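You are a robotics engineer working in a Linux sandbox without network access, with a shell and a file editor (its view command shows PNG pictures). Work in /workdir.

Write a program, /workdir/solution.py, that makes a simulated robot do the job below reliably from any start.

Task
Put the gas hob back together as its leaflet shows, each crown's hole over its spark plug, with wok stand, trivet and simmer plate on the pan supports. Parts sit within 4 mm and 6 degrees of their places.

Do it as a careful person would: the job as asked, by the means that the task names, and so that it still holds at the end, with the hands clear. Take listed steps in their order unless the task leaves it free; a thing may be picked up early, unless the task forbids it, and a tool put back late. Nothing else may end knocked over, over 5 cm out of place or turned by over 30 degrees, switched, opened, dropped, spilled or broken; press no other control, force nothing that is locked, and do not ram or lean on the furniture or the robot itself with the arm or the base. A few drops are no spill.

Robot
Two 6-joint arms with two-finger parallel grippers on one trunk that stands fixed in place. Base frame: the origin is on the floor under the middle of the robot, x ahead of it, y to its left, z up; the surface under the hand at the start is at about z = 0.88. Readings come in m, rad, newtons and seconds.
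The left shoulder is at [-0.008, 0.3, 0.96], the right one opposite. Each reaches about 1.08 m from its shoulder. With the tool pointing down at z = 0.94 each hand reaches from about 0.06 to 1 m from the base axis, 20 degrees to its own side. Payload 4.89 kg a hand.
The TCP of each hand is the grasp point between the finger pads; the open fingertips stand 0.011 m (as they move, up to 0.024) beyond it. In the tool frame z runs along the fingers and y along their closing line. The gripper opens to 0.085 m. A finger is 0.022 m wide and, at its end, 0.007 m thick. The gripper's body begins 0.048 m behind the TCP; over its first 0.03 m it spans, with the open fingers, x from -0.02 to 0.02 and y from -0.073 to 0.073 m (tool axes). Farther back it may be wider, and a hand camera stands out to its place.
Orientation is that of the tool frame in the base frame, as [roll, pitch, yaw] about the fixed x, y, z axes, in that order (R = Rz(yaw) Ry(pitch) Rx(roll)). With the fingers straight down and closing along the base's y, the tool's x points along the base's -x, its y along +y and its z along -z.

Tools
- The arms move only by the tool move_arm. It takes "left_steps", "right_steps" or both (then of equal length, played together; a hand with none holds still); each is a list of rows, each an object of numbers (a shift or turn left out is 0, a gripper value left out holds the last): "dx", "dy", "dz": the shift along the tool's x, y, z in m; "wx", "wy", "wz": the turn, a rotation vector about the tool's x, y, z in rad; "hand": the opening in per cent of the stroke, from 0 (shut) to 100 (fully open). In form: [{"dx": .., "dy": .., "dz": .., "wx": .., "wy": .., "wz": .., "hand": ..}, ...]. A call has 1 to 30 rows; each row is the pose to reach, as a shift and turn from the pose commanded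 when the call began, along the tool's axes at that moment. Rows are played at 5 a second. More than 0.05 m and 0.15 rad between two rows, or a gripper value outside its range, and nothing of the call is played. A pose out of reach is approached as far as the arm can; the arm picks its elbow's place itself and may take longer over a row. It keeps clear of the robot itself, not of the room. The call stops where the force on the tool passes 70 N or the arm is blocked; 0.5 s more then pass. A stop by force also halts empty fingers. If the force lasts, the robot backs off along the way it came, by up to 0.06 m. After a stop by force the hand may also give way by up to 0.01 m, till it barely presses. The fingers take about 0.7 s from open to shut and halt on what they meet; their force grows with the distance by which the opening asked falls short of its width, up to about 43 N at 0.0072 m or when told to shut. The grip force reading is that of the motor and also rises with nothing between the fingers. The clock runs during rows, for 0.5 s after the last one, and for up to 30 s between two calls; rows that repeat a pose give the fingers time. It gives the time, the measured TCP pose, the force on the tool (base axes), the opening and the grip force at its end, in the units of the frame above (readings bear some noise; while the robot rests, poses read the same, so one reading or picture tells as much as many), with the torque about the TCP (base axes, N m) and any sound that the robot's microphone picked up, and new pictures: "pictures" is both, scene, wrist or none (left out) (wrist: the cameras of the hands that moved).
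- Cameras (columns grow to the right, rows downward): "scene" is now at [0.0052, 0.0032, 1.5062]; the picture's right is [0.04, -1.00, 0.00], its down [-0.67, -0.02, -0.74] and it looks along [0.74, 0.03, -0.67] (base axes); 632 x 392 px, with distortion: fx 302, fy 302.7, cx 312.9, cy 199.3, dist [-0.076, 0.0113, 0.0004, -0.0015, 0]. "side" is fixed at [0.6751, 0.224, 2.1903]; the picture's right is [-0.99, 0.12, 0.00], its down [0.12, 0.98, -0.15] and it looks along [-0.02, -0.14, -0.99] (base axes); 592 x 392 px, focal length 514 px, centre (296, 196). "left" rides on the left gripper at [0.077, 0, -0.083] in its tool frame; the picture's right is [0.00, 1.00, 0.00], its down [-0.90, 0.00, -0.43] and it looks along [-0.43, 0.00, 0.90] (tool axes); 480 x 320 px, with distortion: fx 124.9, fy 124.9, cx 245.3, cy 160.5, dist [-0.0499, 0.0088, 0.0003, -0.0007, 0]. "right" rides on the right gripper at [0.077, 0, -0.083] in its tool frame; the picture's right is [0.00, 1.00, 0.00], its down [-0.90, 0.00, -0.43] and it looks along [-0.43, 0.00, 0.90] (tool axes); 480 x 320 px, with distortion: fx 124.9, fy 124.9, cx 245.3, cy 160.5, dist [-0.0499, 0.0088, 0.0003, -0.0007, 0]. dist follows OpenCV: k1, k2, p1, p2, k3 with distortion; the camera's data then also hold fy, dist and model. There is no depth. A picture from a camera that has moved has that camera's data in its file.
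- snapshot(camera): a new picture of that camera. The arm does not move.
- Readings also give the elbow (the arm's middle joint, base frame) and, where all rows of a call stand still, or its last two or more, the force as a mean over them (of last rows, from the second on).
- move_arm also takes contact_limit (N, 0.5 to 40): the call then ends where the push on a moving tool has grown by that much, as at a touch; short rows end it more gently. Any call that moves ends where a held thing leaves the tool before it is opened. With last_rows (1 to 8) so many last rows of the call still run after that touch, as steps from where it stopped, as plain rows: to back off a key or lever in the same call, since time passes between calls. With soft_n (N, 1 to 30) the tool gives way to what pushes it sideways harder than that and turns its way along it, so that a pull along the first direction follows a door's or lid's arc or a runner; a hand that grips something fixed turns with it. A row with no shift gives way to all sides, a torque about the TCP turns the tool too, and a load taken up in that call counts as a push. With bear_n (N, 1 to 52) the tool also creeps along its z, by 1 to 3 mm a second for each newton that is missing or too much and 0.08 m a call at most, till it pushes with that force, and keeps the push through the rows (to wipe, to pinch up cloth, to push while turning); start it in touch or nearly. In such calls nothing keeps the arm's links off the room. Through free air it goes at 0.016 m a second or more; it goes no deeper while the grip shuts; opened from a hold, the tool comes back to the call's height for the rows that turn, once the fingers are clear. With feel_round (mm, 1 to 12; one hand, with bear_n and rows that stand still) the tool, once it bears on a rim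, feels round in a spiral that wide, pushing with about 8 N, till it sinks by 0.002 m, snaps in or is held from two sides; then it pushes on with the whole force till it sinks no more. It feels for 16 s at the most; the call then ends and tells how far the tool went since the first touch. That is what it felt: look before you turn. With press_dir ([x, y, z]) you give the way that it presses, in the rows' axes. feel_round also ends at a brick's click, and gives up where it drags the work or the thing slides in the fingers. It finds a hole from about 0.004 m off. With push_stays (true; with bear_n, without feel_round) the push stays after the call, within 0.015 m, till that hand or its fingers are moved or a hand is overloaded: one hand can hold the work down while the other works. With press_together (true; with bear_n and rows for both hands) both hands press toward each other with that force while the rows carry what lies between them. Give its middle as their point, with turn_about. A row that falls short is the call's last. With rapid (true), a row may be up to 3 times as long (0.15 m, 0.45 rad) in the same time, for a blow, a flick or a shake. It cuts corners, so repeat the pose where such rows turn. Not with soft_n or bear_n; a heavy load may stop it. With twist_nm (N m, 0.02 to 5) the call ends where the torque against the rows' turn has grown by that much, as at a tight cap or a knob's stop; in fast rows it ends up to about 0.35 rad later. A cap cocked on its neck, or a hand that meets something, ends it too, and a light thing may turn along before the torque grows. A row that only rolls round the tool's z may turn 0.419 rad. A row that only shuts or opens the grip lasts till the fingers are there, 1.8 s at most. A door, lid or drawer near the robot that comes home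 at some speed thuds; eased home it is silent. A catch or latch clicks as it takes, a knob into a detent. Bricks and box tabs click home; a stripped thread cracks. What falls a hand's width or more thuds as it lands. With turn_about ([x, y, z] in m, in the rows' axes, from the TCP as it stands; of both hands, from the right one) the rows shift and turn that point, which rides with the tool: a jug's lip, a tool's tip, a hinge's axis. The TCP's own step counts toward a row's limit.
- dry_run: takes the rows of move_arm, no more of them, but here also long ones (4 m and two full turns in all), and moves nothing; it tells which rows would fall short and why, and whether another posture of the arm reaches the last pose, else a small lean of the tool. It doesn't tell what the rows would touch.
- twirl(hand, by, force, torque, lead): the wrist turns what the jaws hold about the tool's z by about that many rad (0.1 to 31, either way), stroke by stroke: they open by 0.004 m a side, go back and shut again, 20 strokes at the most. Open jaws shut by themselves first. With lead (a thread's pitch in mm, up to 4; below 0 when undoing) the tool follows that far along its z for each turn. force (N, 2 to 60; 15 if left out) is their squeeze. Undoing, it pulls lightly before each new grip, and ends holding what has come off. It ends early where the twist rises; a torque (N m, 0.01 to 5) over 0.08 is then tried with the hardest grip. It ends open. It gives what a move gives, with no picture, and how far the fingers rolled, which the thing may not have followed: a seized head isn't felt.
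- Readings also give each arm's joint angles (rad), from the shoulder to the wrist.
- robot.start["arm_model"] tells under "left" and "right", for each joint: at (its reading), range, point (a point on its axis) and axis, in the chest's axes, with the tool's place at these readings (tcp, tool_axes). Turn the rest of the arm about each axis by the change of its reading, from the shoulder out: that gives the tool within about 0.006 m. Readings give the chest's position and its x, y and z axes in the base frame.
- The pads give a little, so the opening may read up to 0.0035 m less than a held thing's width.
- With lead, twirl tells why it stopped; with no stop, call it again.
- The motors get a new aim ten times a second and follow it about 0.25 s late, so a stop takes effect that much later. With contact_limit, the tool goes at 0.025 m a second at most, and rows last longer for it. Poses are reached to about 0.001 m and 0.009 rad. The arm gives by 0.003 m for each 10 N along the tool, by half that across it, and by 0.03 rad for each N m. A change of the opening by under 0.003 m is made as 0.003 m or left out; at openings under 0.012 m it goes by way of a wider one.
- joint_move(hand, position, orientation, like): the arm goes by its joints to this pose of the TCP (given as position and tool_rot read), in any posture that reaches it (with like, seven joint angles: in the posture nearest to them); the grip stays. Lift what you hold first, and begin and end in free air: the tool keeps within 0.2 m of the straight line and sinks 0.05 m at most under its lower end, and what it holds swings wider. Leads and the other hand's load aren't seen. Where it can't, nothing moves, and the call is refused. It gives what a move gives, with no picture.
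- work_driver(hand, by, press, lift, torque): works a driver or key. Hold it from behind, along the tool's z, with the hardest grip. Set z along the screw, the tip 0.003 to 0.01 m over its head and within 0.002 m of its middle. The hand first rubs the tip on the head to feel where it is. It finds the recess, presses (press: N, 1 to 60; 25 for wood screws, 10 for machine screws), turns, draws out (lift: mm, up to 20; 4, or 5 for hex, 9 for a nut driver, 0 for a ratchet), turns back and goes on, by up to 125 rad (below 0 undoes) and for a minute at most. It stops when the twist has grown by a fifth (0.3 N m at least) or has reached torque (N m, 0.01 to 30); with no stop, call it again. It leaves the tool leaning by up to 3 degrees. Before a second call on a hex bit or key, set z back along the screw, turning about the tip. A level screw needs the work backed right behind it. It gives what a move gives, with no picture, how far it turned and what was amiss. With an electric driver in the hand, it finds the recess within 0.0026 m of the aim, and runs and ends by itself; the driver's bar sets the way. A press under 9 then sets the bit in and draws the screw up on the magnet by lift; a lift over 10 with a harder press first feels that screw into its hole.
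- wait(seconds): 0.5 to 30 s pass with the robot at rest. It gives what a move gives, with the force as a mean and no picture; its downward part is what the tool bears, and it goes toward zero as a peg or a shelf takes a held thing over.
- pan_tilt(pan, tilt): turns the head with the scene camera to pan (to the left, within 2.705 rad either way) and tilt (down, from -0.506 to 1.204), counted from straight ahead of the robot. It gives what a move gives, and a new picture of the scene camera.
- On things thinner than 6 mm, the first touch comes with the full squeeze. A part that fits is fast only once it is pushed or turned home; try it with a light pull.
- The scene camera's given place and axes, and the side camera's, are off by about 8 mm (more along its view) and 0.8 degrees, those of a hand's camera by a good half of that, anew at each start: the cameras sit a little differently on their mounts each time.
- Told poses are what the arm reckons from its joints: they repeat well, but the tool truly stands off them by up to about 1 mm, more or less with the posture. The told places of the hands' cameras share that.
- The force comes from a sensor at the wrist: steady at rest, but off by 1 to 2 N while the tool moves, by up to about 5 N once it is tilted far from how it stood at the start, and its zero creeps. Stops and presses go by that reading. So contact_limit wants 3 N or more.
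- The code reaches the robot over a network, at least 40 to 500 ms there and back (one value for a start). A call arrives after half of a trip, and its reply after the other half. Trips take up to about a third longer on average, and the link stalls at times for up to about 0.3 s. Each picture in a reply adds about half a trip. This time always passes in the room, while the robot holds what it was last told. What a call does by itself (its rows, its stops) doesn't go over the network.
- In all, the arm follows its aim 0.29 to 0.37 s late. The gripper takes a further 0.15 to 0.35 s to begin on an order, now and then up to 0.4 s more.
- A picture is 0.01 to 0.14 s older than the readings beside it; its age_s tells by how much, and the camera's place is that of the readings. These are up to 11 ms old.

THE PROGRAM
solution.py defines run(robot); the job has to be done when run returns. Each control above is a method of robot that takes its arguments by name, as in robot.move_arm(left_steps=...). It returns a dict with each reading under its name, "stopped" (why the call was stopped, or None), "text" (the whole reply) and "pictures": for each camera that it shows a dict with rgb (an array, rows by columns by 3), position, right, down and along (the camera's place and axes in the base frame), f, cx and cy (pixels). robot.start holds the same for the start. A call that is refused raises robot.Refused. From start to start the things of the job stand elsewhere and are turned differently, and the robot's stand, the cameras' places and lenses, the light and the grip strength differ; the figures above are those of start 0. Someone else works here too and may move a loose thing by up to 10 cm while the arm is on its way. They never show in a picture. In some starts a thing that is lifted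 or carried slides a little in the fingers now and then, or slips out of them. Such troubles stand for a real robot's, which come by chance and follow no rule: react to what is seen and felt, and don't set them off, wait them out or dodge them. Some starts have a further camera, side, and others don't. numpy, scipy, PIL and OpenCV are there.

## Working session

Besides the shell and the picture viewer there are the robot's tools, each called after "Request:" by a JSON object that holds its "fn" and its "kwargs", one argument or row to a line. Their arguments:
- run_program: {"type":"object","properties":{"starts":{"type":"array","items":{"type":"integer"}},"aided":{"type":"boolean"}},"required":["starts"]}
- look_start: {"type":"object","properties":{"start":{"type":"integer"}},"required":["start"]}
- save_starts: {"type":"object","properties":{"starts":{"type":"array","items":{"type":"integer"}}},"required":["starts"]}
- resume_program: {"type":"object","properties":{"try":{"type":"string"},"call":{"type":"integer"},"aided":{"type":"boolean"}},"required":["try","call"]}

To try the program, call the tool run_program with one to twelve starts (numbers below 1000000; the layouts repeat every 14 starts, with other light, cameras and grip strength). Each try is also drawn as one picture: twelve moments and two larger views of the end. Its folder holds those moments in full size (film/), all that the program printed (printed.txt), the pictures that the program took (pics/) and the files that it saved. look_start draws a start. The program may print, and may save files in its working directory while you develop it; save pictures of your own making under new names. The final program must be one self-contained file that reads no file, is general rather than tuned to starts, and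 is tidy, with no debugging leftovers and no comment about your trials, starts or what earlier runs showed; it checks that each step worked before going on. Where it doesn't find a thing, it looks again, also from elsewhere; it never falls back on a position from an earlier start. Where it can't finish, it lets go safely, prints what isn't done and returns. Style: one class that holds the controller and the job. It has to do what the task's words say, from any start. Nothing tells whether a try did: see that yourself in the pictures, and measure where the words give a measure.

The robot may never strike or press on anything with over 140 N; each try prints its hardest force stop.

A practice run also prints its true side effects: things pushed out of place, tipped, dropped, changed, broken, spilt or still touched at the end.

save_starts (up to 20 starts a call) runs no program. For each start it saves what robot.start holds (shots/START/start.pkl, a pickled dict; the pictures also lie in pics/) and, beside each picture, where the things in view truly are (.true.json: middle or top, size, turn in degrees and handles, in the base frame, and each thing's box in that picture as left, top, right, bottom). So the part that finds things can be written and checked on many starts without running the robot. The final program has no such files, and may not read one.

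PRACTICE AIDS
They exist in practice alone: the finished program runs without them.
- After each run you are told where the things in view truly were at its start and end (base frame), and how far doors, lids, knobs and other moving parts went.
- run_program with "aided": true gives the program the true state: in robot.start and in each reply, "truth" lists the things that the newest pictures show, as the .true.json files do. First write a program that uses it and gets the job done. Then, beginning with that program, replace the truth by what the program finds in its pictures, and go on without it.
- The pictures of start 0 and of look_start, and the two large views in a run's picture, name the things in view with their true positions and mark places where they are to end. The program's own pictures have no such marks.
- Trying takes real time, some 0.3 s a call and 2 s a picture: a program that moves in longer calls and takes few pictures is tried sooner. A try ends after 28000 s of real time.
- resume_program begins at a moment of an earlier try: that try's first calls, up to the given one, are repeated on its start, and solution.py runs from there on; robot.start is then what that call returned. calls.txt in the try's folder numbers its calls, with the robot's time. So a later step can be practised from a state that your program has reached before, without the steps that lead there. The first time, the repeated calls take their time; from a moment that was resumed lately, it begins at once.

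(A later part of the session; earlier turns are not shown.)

View /workdir/v/a.png

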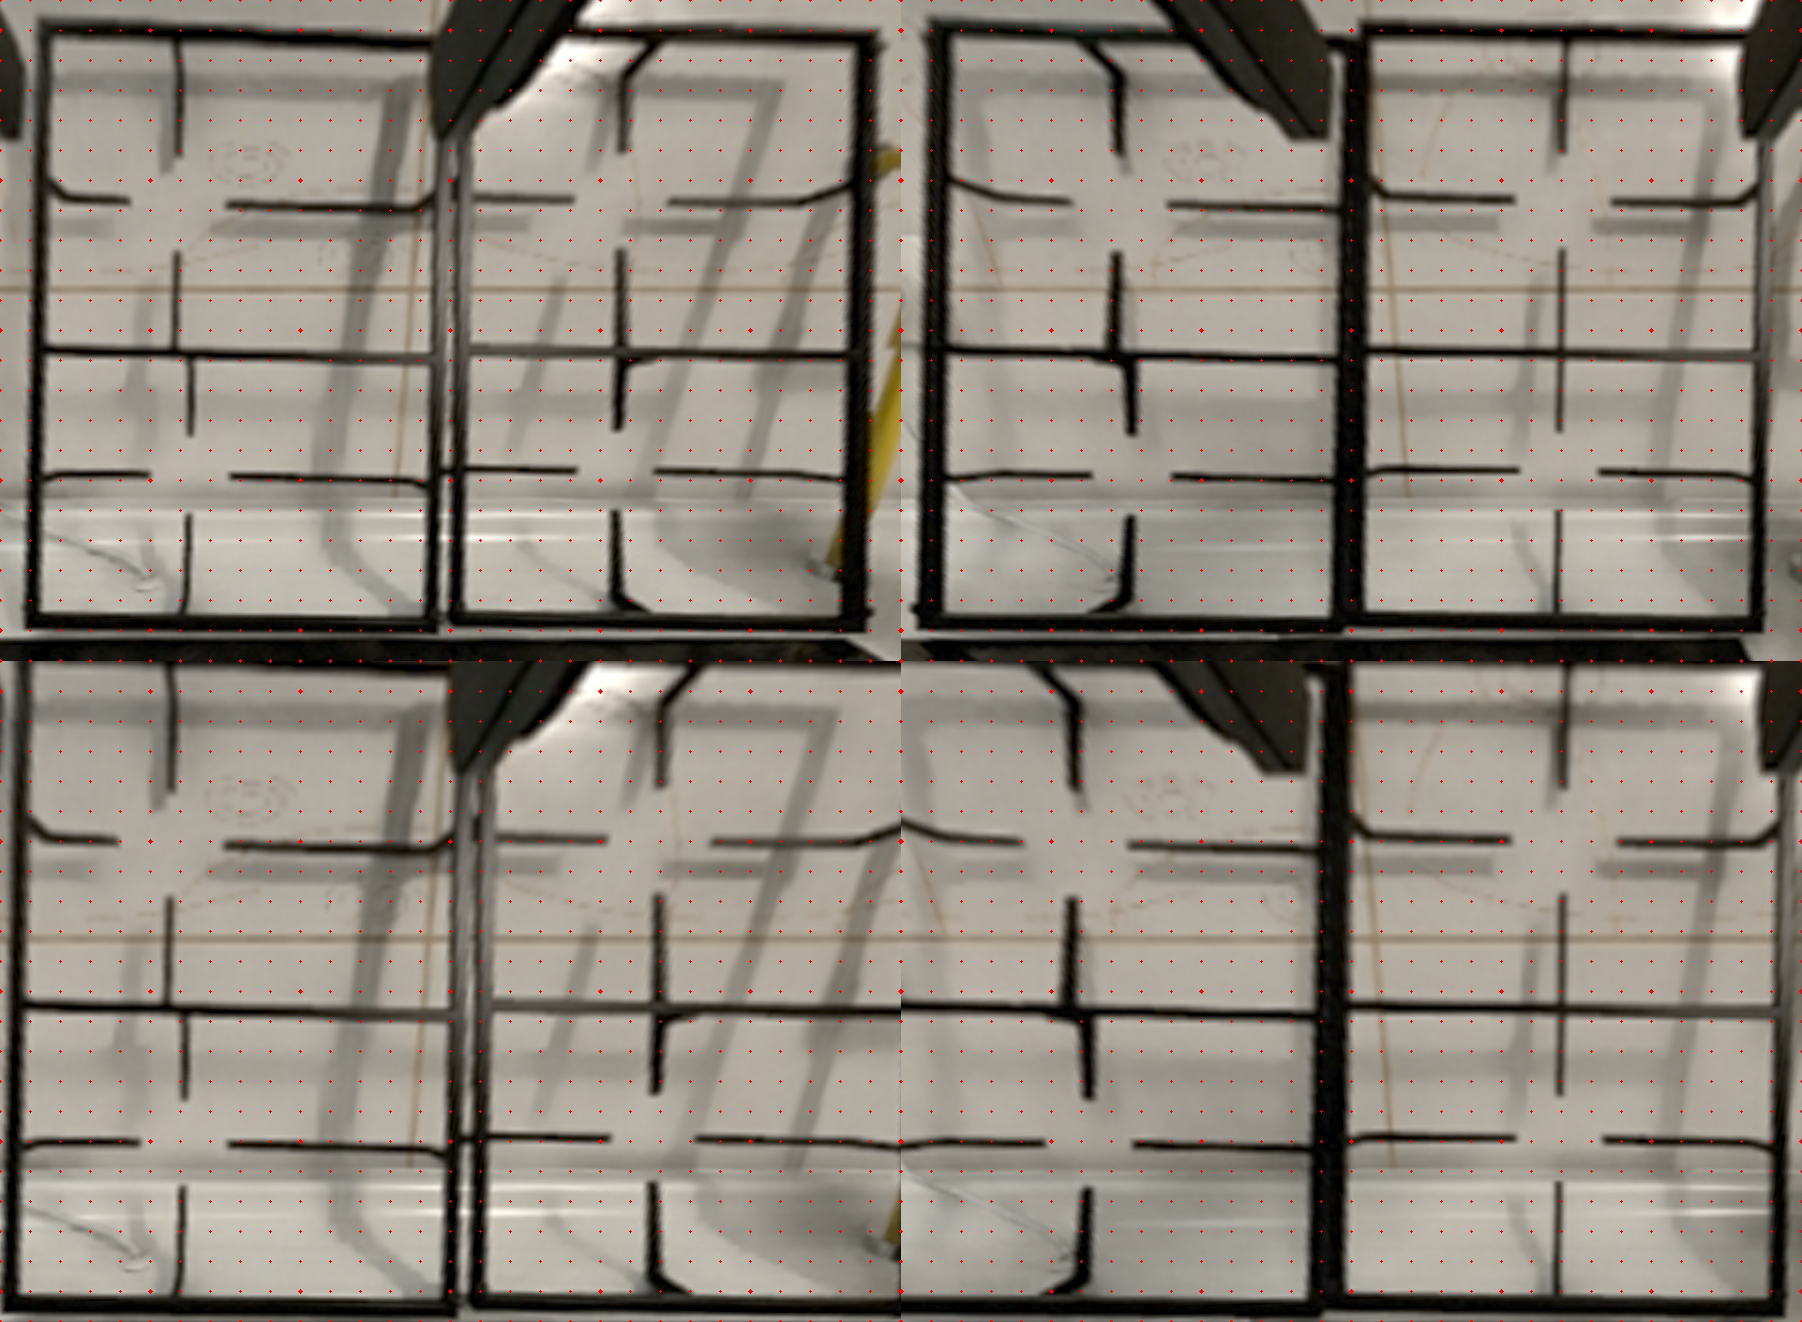

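```bash
cd /workdir; ls; cat lib.py; cat cal.py; cat solution.py | head -80
```

```text
__pycache__
cal.py
lib.py
m0right.npy
mont.py
pics
runs
shots
solution.py
start0
t1.py
tab.py
v
import numpy as np, cv2, pickle, os
from scipy.spatial.transform import Rotation as Rot
def rz(a): return Rot.from_rotvec([0,0,a]).as_matrix()
def rv(v): return Rot.from_rotvec(v).as_matrix()
DOWN=np.diag([-1.,1,-1])
def down(yaw=0,tilt=0):
    "yaw: heading the hand camera looks toward; tilt: fingers lean toward that heading"
    return rz(yaw)@rv([0,-tilt,0])@DOWN
class Dev:
    def __init__(s,robot):
        s.r=robot; s.last=robot.start; s.cmd={}; s.n=0; s.log=[]
        for h in ('left','right'): s.cmd[h]=s.pose(h)
    def pose(s,h):
        return np.array(s.last[h+'_position'],float),Rot.from_euler('xyz',s.last[h+'_tool_rot']).as_matrix()
    def rows(s,h,p,R,n,hand=None):
        p0,R0=s.cmd[h]; d=R0.T@(np.array(p)-p0); w=Rot.from_matrix(R0.T@R).as_rotvec()
        out=[]
        for i in range(1,n+1):
            a=i/n; r=dict(zip(('dx','dy','dz','wx','wy','wz'),map(float,list(d*a)+list(w*a))))
            if hand is not None: r['hand']=float(hand)
            out.append(r)
        return out
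    def go(s,h,p=None,R=None,hand=None,step=.045,turn=.14,hold=0,**kw):
        p0,R0=s.cmd[h]
        if p is not None or R is not None:
            p=p0 if p is None else np.array(p,float); R=R0 if R is None else R
            if np.linalg.norm(s.pose(h)[0]-p0)<.0015 or np.linalg.norm(s.last[h+'_ft_force'])<3: p0,R0=s.cmd[h]=s.pose(h)
        else: p,R=p0,R0
        w=Rot.from_matrix(R0.T@R).as_rotvec()
        n=int(max(1,np.ceil(np.linalg.norm(p-p0)/step),np.ceil(np.linalg.norm(w)/turn)))
        if n+hold>30:
            s.go(h,(p+p0)/2,R0@rv(w/2),hand,step,turn,**kw)
            if s.last['stopped']: return s.last
            return s.go(h,p,R,hand,step,turn,hold,**kw)
        rows=s.rows(h,p,R,n,hand); rows+=[rows[-1]]*hold
        s.last=s.r.move_arm(**{h+'_steps':rows},**kw)
        pm,Rm=s.pose(h)
        if s.last['stopped']:
            print('STOP',h,s.last['stopped'][:75],np.round(pm,4),s.last[h+'_ft_force']); s.cmd[h]=(pm,Rm)
        else:
            s.cmd[h]=(p,R)
            e=np.linalg.norm(pm-p)
            if e>.004 and np.linalg.norm(s.last[h+'_ft_force'])<4: print("short",h,np.round(p,3),np.round(pm,3),s.last["text"].split("\n")[-1][:200]); s.cmd[h]=(pm,Rm)
        return s.last
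    def grip(s,h,pct,hold=3): return s.go(h,hand=pct,hold=hold)
    def snap(s,c,name=None):
        r=s.r.snapshot(camera=c); p=dict(r['pictures'][c])
        for k in s.last:
            if k not in('pictures','text'): p['r_'+k]=s.last[k]
        p['truth']=r.get('truth')
        name=name or f'{s.n:03d}'; s.n+=1
        pickle.dump(p,open(f'{name}.pkl','wb')); return p
    def camat(s,h,target,dist,along,up=(0,0,1)):
        "tool pose that puts the hand camera at dist from target looking along"
        a=np.array(along,float); a/=np.linalg.norm(a); u=np.array(up,float); u=u-a*(u@a); u/=np.linalg.norm(u)
        C=np.column_stack([np.cross(u,a),u,a])  # right, down(=up: picture is upside down), along
        T=np.column_stack([[0,1,0],[-.9027,0,-.4303],[-.4303,0,.9027]])
        R=C@T.T; u_,_,v_=np.linalg.svd(R); R=u_@v_
        return np.array(target)-a*dist-R@np.array([.077,0,-.083]),R
    def truth(s):
        t=s.last.get('truth'); t=t['things'] if isinstance(t,dict) else t
        return {x['name']:x for x in t}
class Pic:
    def __init__(s,p):
        if isinstance(p,str): p=pickle.load(open(p,'rb'))
        s.d=p; s.rgb=p['rgb']; s.p=np.array(p['position'],float)
        u,_,v=np.linalg.svd(np.column_stack([p['right'],p['down'],p['along']])); s.R=u@v
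        s.f=np.array([p['f'],p.get('fy',p['f'])]); s.c=np.array([p['cx'],p['cy']]); s.k=np.array(p.get('dist',np.zeros(5)),float)
    def proj(s,P):
        q=(np.asarray(P,float)-s.p)@s.R; x=q[...,0]/q[...,2]; y=q[...,1]/q[...,2]; r=x*x+y*y; k=s.k
        g=1+k[0]*r+k[1]*r*r+k[4]*r**3
        uv=np.stack([x*g+2*k[2]*x*y+k[3]*(r+2*x*x),y*g+k[2]*(r+2*y*y)+2*k[3]*x*y],-1)*s.f+s.c
        uv[q[...,2]<=0]=-1e3
        return uv
    def ray(s,uv):
        uv=np.asarray(uv,float); K=np.array([[s.f[0],0,s.c[0]],[0,s.f[1],s.c[1]],[0,0,1]])
        n=cv2.undistortPointsIter(uv.reshape(-1,1,2),K,s.k,None,None,(3,30,1e-9)).reshape(uv.shape)
        d=np.concatenate([n,np.ones(n.shape[:-1]+(1,))],-1)@s.R.T
        return d/np.linalg.norm(d,axis=-1,keepdims=True)
    def hit(s,uv,z):
        d=s.ray(uv); return s.p+d*((z-s.p[2])/d[...,2:])
    def ortho(s,c,half,res,ex=(0,-1,0),ey=(-1,0,0)):
        hx,hy=(half,half) if np.isscalar(half) else half
        a=np.arange(-hx,hx+res/2,res); b=np.arange(-hy,hy+res/2,res)
        P=np.array(c)+a[None,:,None]*np.array(ex,float)+b[:,None,None]*np.array(ey,float)
        uv=s.proj(P).astype(np.float32)
        return cv2.remap(s.rgb,uv[...,0],uv[...,1],cv2.INTER_CUBIC)
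def tri(pics,uvs):
    A=np.zeros((3,3));b=np.zeros(3)
    for p,u in zip(pics,uvs):
        d=p.ray(u); M=np.eye(3)-np.outer(d,d); A+=M; b+=M@p.p
    return np.linalg.solve(A,b)
def start(s): return pickle.load(open(f'/workdir/shots/{s}/start.pkl','rb'))
def save(f,ims,cols=None,g=1):
    if not isinstance(ims,list): ims=[ims]
    ims=[np.dstack([i]*3) if i.ndim==2 else i for i in ims]
    cols=cols or len(ims); h=max(i.shape[0] for i in ims); w=max(i.shape[1] for i in ims); rows=-(-len(ims)//cols)
    M=np.zeros((rows*h,cols*w,3),np.uint8)
    for k,im in enumerate(ims): M[k//cols*h:k//cols*h+im.shape[0],k%cols*w:k%cols*w+im.shape[1]]=np.clip(im,0,255)
    cv2.imwrite('/workdir/v/'+f+'.png',(255*(M[:,:,::-1]/255.)**g).astype(np.uint8))
class Arm:
    def __init__(s,start,h):
        m=start['arm_model'][h]; k=[0,1,3,4,5,6]; c=np.array(start['chest position'])
        s.q0=np.array(m['at'])[k]; s.lim=np.array(m['range'])[k]; s.pt=np.array(m['point'])[k]+c; s.ax=np.array(m['axis'])[k]
        s.ax/=np.linalg.norm(s.ax,axis=1)[:,None]; s.tcp=np.array(m['tcp'])+c; s.R=np.array(m['tool_axes']).T
    def fk(s,q):
        R=np.eye(3); t=np.zeros(3); P=[];A=[]
        for i in range(6):
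            P.append(R@s.pt[i]+t); A.append(R@s.ax[i]); Q=cv2.Rodrigues(s.ax[i]*(q[i]-s.q0[i]))[0]
            t=t+R@(s.pt[i]-Q@s.pt[i]); R=R@Q
        return R@s.tcp+t,R@s.R,np.array(P),np.array(A)
    def ik(s,p,R,q=None):
        q=np.array(s.q0 if q is None else q)
        for it in range(60):
            t,Q,P,A=s.fk(q); e=np.r_[p-t,.3*cv2.Rodrigues(R@Q.T)[0].ravel()]
            if np.linalg.norm(e)<2e-4: return q
            J=np.vstack([np.cross(A,t-P).T,.3*A.T]); dq=J.T@np.linalg.solve(J@J.T+1e-4*np.eye(6),e)
            q=np.clip(q+dq*min(1,.4/np.abs(dq).max()),s.lim[:,0],s.lim[:,1])
        return None
def toK(s):
    s%=14
    if s in(9,12): return rz(-np.pi/4),np.array([.1763,.1061,0])
    return np.eye(3),np.array([0,{0:0,8:0,1:.05,2:.15,5:.15,7:.15,11:.15}.get(s,.1),0])

def ext(w): return .0105+np.sqrt(.0571**2-(w/2-.005)**2)-.043
def tr(d,h,name,tag):
    t=[x for x in d.snap(h,tag)['truth'] if x['name']==name]
    L=d.last; print(tag,'tcp',L[h+'_position'],'w',L[h+'_grip_width'],L[h+'_finger_force'],'F',L[h+'_ft_force'],[(x['centre'],x['yaw'],x['tilt']) for x in t[:1]])
    return t[0] if t else None
from lib import *
from scipy.optimize import least_squares
from scipy.ndimage import map_coordinates, gaussian_filter1d
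import copy
np.set_printoptions(precision=4,suppress=True,linewidth=150)
def tool(p,h):
    o=Pic(p.d); R=o.R@np.column_stack([[0,1,0],[-.9027,0,-.4303],[-.4303,0,.9027]]).T
    return o.p-R@[.077,0,-.083],R
def fixed(p,m):
    q=copy.copy(p); q.p=p.p+p.R@m[:3]; q.R=p.R@rv(m[3:6])
    if len(m)>6: q.c=p.c+m[6:8]
    return q
def hidden(p,h,P,mg=.004):
    t,R=tool(p,h); w=p.d.get('r_'+h+'_grip_width',.0852)/2
    o=(p.p-t)@R; d=(P-p.p)@R; out=np.zeros(len(P),bool)
    B=[((-.011,w,-.03),(.011,w+.009,.012+.013*(1-w/.0426))),((-.02,.02,-.1),(.02,.073,-.022)),((-.036,0,-.2),(.036,.045,-.06))]
    for lo,hi in B:
        for s in (1,-1):
            S=np.array([1,s,1]); a=(np.array(lo)-mg-o*S)/(d*S); b=(np.array(hi)+mg-o*S)/(d*S)
            t0=np.minimum(a,b).max(1); t1=np.maximum(a,b).min(1); out|=(t0<t1)&(t0<1)&(t1>0)
    return out
def sil(cam,xy,n,prof):
    prof=np.array(prof); s=((cam[:2]-xy)*n).sum(1)[:,None]
    e=s+(prof[:,0]-s)*(cam[2]-.88)/(cam[2]-prof[:,1]); k=e.argmax(1)
    return np.c_[xy+n*prof[k,:1],prof[k,1]]
def edges(p,P,n,reach,pol=1):
    g=p.__dict__.setdefault('g',p.rgb.astype(np.float32).mean(2))
    T=np.c_[-n[:,1],n[:,0],0*n[:,0]]; uv=p.proj(P); t=p.proj(P+1e-3*T)-uv; nn=p.proj(P+1e-3*np.c_[n,0*n[:,0]])-uv
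    m=np.c_[-t[:,1],t[:,0]]; m/=np.linalg.norm(m,axis=1)[:,None]+1e-9; m*=np.sign((m*nn).sum(1))[:,None]
    s=np.arange(-reach-2,reach+2.01,.25); X=uv[:,None]+m[:,None]*s[:,None]
    I=map_coordinates(g,[X[...,1],X[...,0]],order=1,cval=np.nan); D=gaussian_filter1d(I,2.5,axis=1,order=1)*4*pol
    ok=np.isfinite(D).all(1); D=np.nan_to_num(D); k=D[:,8:-8].argmax(1)+8; i=np.arange(len(k)); a,b,c=D[i,k-1],D[i,k],D[i,k+1]
    ok&=(b>=a)&(b>=c)&(b>15); off=s[k]+.125*(a-c)/np.minimum(a-2*b+c,-1e-6)
    q=(P-p.p)@p.R; ok&=np.hypot(q[:,0],q[:,1])<2*q[:,2]
    return uv+m*off[:,None],m,ok
def circ(N):
    a=np.arange(N)*2*np.pi/N; return np.c_[np.cos(a),np.sin(a)]
if __name__=='__main__':
    pics=[Pic(f'runs/005_start0/cal{k:02d}.pkl') for k in range(13)]; h='right'
    discs=np.array([(.809,-.062,.037),(.613,.06,.023),(.615,-.028,.065),(.738,-.013,.0495),(.839,-.002,.027)])
    def model(x,cam):
        cx,cy,th,w,d,zt,ch=x[9:16]; D=x[16:].reshape(-1,3); Ps=[];Ns=[]; R=rz(th)[:2,:2]; u=np.linspace(-.96,.96,40)
        for n,t,a,b in [((1,0),(0,1),d,w),((-1,0),(0,1),d,w),((0,1),(1,0),w,d),((0,-1),(1,0),w,d)]:
            xy=(np.array(n)*a/2+u[:,None]*np.array(t)*b/2)@R.T+[cx,cy]; N=np.tile(R@n,(40,1)); Ps.append(sil(cam,xy,N,[(0,.88),(0,zt)])); Ns.append(N)
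        for c in D:
            N=circ(40); Ps.append(sil(cam,c[:2]+N*c[2],N,[(0,.88),(0,ch)])); Ns.append(N)
        return np.vstack(Ps),np.vstack(Ns)
    x=np.r_[np.zeros(9),.72,-.39,0,.57,.46,.886,.884,discs.ravel()]
    for reach in (10,6,3,2,2):
        obs=[]
        for p in pics:
            q=fixed(p,x[:8]); P,N=model(x,q.p); e,m,ok=edges(q,P,N,reach); ok&=~hidden(q,h,P); obs.append((e,m,ok))
        def f(x):
            r=[]
            for p,(e,m,ok) in zip(pics,obs):
                q=fixed(p,x[:8]); r.append(((q.proj(model(x,q.p)[0])-e)*m).sum(1)[ok]+x[8])
            return np.concatenate(r+[x[6:8]*(1 if reach<3 else 100)])
        s=least_squares(f,x,loss='cauchy',f_scale=reach/6,x_scale='jac'); x=s.x
        print(reach,len(s.fun),np.median(abs(s.fun)),x[:16])
    print(x[16:].reshape(-1,3)); print(discs)
    for p,(e,m,ok) in zip(pics,obs):
        q=fixed(p,x[:8]); r=((q.proj(model(x,q.p)[0])-e)*m).sum(1)[ok]+x[8]; t,R=tool(p,h); print(ok.sum(),np.round(np.median(abs(r)),2),(p.p-t)@R,(R.T@p.R)[:,2])
    np.save('m0right.npy',x[:8])
import sys,os; sys.path.insert(0,'/workdir')
from lib import *
def run(robot):
    d=Dev(robot); T=d.truth(); h='right'; B=np.array([-.0007,.0013,0])
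    d.go('left',[.3,.35,1.3],down(0))
    name='large burner crown'; c=np.array(T[name]['centre'])+B
    for j,(yaw,t,back,z) in enumerate([(0.5,.45,.05,.975),(0.5,.45,.08,.975),(0.5,.75,.10,.94),(0.6,.9,.11,.922),(1.2,.3,.04,.99)]):
        R=down(yaw,t); u=np.array([np.cos(yaw),np.sin(yaw),0]); cam=np.r_[c[:2],z]-back*u; P=cam-R@np.array([.077,0,-.083])
        if j==0: d.go(h,P+[-.05,-.03,.06],R)
        d.go(h,P,R); d.snap(h,f'lc{j}')
    d.go(h,[.7,0,1.0],down(.5))
    def fr(name,off,yaw,wopen,w,ztip,dz):
        c=np.array(T[name]['centre'])+B; R=down(yaw); P=c+rz(yaw)@np.r_[off,0]; P[2]=ztip+ext(w); n=name.replace(' ','_')
        d.go(h,np.r_[P[:2],.97],R,hand=wopen/.00085); d.go(h,P+[0,0,.015],R); d.go(h,P,R,step=.005)
        d.grip(h,(w-.002)/.00085,4); print(name)
        for k in range(8):
            P[2]-=dz/8; d.go(h,P,R,hold=1); L=d.last; print('  ',L[h+'_position'][2],L[h+'_grip_width'],L[h+'_finger_force'],L[h+'_ft_force'])
        P[2]+=dz; d.go(h,P,R); d.grip(h,wopen/.00085); d.go(h,np.r_[P[:2],.97],R)
    fr('small burner crown',(0,0),.8,.065,.047,.893,.018)
    fr('brass trivet',(0,-.047),0,.025,.0087,.891,.018)
    # probe the large crown near its middle with one corner of the shut fingers
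    R=down(.5); d.go(h,np.r_[c[:2],.97],R,hand=0); d.go(h,np.r_[c[:2],.93],R); d.go(h,np.r_[c[:2],.91],R,step=.001,contact_limit=4); tr(d,h,name,'probe')
    d.go(h,np.r_[c[:2],.97],R); d.go(h,[.72,.09,.97],R); d.go(h,[.72,.075,.912],R); d.go(h,[.72,.075,.895],R,step=.001,contact_limit=4); tr(d,h,name,'probe0')
    d.go(h,[.7,0,1.0],R,hand=100); d.go(h,[.42,-.3,1.25],down(1.57,1.45))
    h='left'; name='medium burner crown'; c=np.array(T[name]['centre']); R=down(-.3,.2); P=c+[0,0,.0]; P[2]=.884+ext(.065)
    d.go(h,[.8,.17,1.1],R); d.go(h,P+[0,0,.04],R,hand=95); d.go(h,P,R,step=.01); d.go(h,P,R); d.grip(h,0); tr(d,h,name,'m_in')
    d.go(h,P+[0,0,.03],R); d.go(h,[.8,.17,1.05],R); d.go(h,[.42,0,1.2],down(-1.57,.2)); tr(d,h,name,'m_up')
    d.go('right',[.42,-.05,1.262]); d.snap('right','m_s0'); d.go('right',[.42,-.045,1.215]); d.snap('right','m_s1');d.go('right',[.42,-.03,1.16]); d.snap('right','m_s2')
```

View /workdir/start0/pics/000_scene.png

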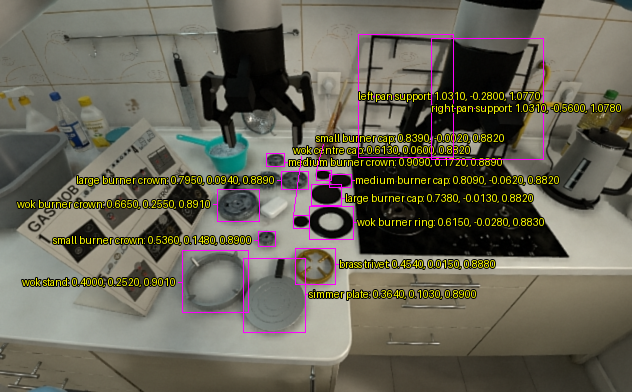

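```bash
cd /workdir; ls v; ls runs; cat shots/0/pics/000_scene.true.json | head -c 3000; cat mont.py
```

```text
a.png
b.png
c.png
s0.png
s0side.png
scene_0.png
scene_12.png
scene_4.png
scene_8.png
side_0.png
side_12.png
side_4.png
side_8.png
002_start9
003_start0
004_start0
005_start0
006_start0
007_start0
008_start0
009_start0
{"time_s": 0.0, "things": [{"name": "medium burner crown", "centre": [0.909, 0.172, 0.889], "size": [0.065, 0.065, 0.018], "yaw": 86.0, "tilt": 0, "foot_top_z": [0.88, 0.898], "box": [266, 153, 284, 166]}, {"name": "medium burner cap", "centre": [0.809, -0.062, 0.882], "size": [0.074, 0.074, 0.005], "yaw": -90.0, "tilt": 0, "foot_top_z": [0.88, 0.885], "box": [329, 174, 351, 187]}, {"name": "wok burner crown", "centre": [0.665, 0.255, 0.891], "size": [0.124, 0.124, 0.022], "yaw": -98.0, "tilt": 0, "foot_top_z": [0.88, 0.902], "box": [217, 189, 259, 221]}, {"name": "wok centre cap", "centre": [0.613, 0.06, 0.882], "size": [0.046, 0.046, 0.005], "yaw": -90.0, "tilt": 0, "foot_top_z": [0.88, 0.885], "box": [293, 215, 309, 228]}, {"name": "wok burner ring", "centre": [0.615, -0.028, 0.883], "size": [0.13, 0.13, 0.006], "yaw": -90.0, "tilt": 0, "foot_top_z": [0.88, 0.886], "box": [309, 206, 353, 239]}, {"name": "large burner crown", "centre": [0.795, 0.094, 0.889], "size": [0.089, 0.089, 0.018], "yaw": -153.0, "tilt": 0, "foot_top_z": [0.88, 0.898], "box": [281, 171, 308, 189]}, {"name": "large burner cap", "centre": [0.738, -0.013, 0.882], "size": [0.099, 0.099, 0.005], "yaw": -90.0, "tilt": 0, "foot_top_z": [0.88, 0.885], "box": [311, 184, 341, 205]}, {"name": "small burner crown", "centre": [0.536, 0.148, 0.89], "size": [0.047, 0.047, 0.02], "yaw": -10.0, "tilt": 0, "foot_top_z": [0.88, 0.9], "box": [258, 231, 275, 246]}, {"name": "small burner cap",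 "centre": [0.839, -0.002, 0.882], "size": [0.054, 0.054, 0.005], "yaw": -90.0, "tilt": 0, "foot_top_z": [0.88, 0.885], "box": [316, 170, 331, 180]}, {"name": "left pan support", "centre": [1.031, -0.28, 1.077], "size": [0.277, 0.402, 0.046], "yaw": -89.0, "tilt": 104, "foot_top_z": [0.872, 1.281], "box": [358, 34, 453, 157]}, {"name": "right pan support", "centre": [1.031, -0.56, 1.078], "size": [0.277, 0.402, 0.046], "yaw": -90.0, "tilt": 104, "foot_top_z": [0.875, 1.281], "box": [431, 38, 543, 159]}, {"name": "wok stand", "centre": [0.4, 0.252, 0.901], "size": [0.153, 0.153, 0.042], "yaw": -77.0, "tilt": 0, "foot_top_z": [0.88, 0.922], "box": [182, 250, 248, 312]}, {"name": "brass trivet", "centre": [0.454, 0.015, 0.888], "size": [0.101, 0.101, 0.016], "yaw": -93.0, "tilt": 0, "foot_top_z": [0.88, 0.896], "box": [295, 248, 335, 284]}, {"name": "simmer plate", "centre": [0.364, 0.103, 0.89], "size": [0.158, 0.158, 0.02], "yaw": 133.0, "tilt": 0, "foot_top_z": [0.88, 0.899], "box": [243, 258, 305, 332]}]}import sys,pickle,numpy as np,cv2
# mont.py out scale cols gamma files... ; optional crop by env
import os
out=sys.argv[1]; sc=float(sys.argv[2]); cols=int(sys.argv[3]); g=float(sys.argv[4]); ims=[]
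crop=[int(x) for x in os.environ['CROP'].split(',')] if 'CROP' in os.environ else None
for f in sys.argv[5:]:
    im=pickle.load(open(f,'rb'))['rgb'][:,:,::-1] if f.endswith('pkl') else cv2.imread(f)
    if crop: im=im[crop[1]:crop[3],crop[0]:crop[2]]
    im=cv2.resize(np.ascontiguousarray(im),None,fx=sc,fy=sc,interpolation=cv2.INTER_CUBIC)
    im=(255*(im/255.)**g).astype(np.uint8)
    cv2.putText(im,os.path.basename(f)[:-4],(3,14),0,.5,(0,255,255),1); ims.append(im)
h=max(i.shape[0] for i in ims); w=max(i.shape[1] for i in ims); rows=-(-len(ims)//cols)
M=np.zeros((rows*h,cols*w,3),np.uint8)
for k,im in enumerate(ims): M[k//cols*h:k//cols*h+im.shape[0],k%cols*w:k%cols*w+im.shape[1]]=im
cv2.imwrite(out,M)
```

```bash
cd /workdir; python mont.py v/a.png 2 2 0.8 runs/004_start0/leaf0.pkl runs/004_start0/leaf1.pkl runs/004_start0/leaf2.pkl runs/004_start0/leaf3.pkl; python mont.py v/b.png 2.5 1 0.8 runs/003_start0/sc_a.pkl
```

```text
(no output)
```

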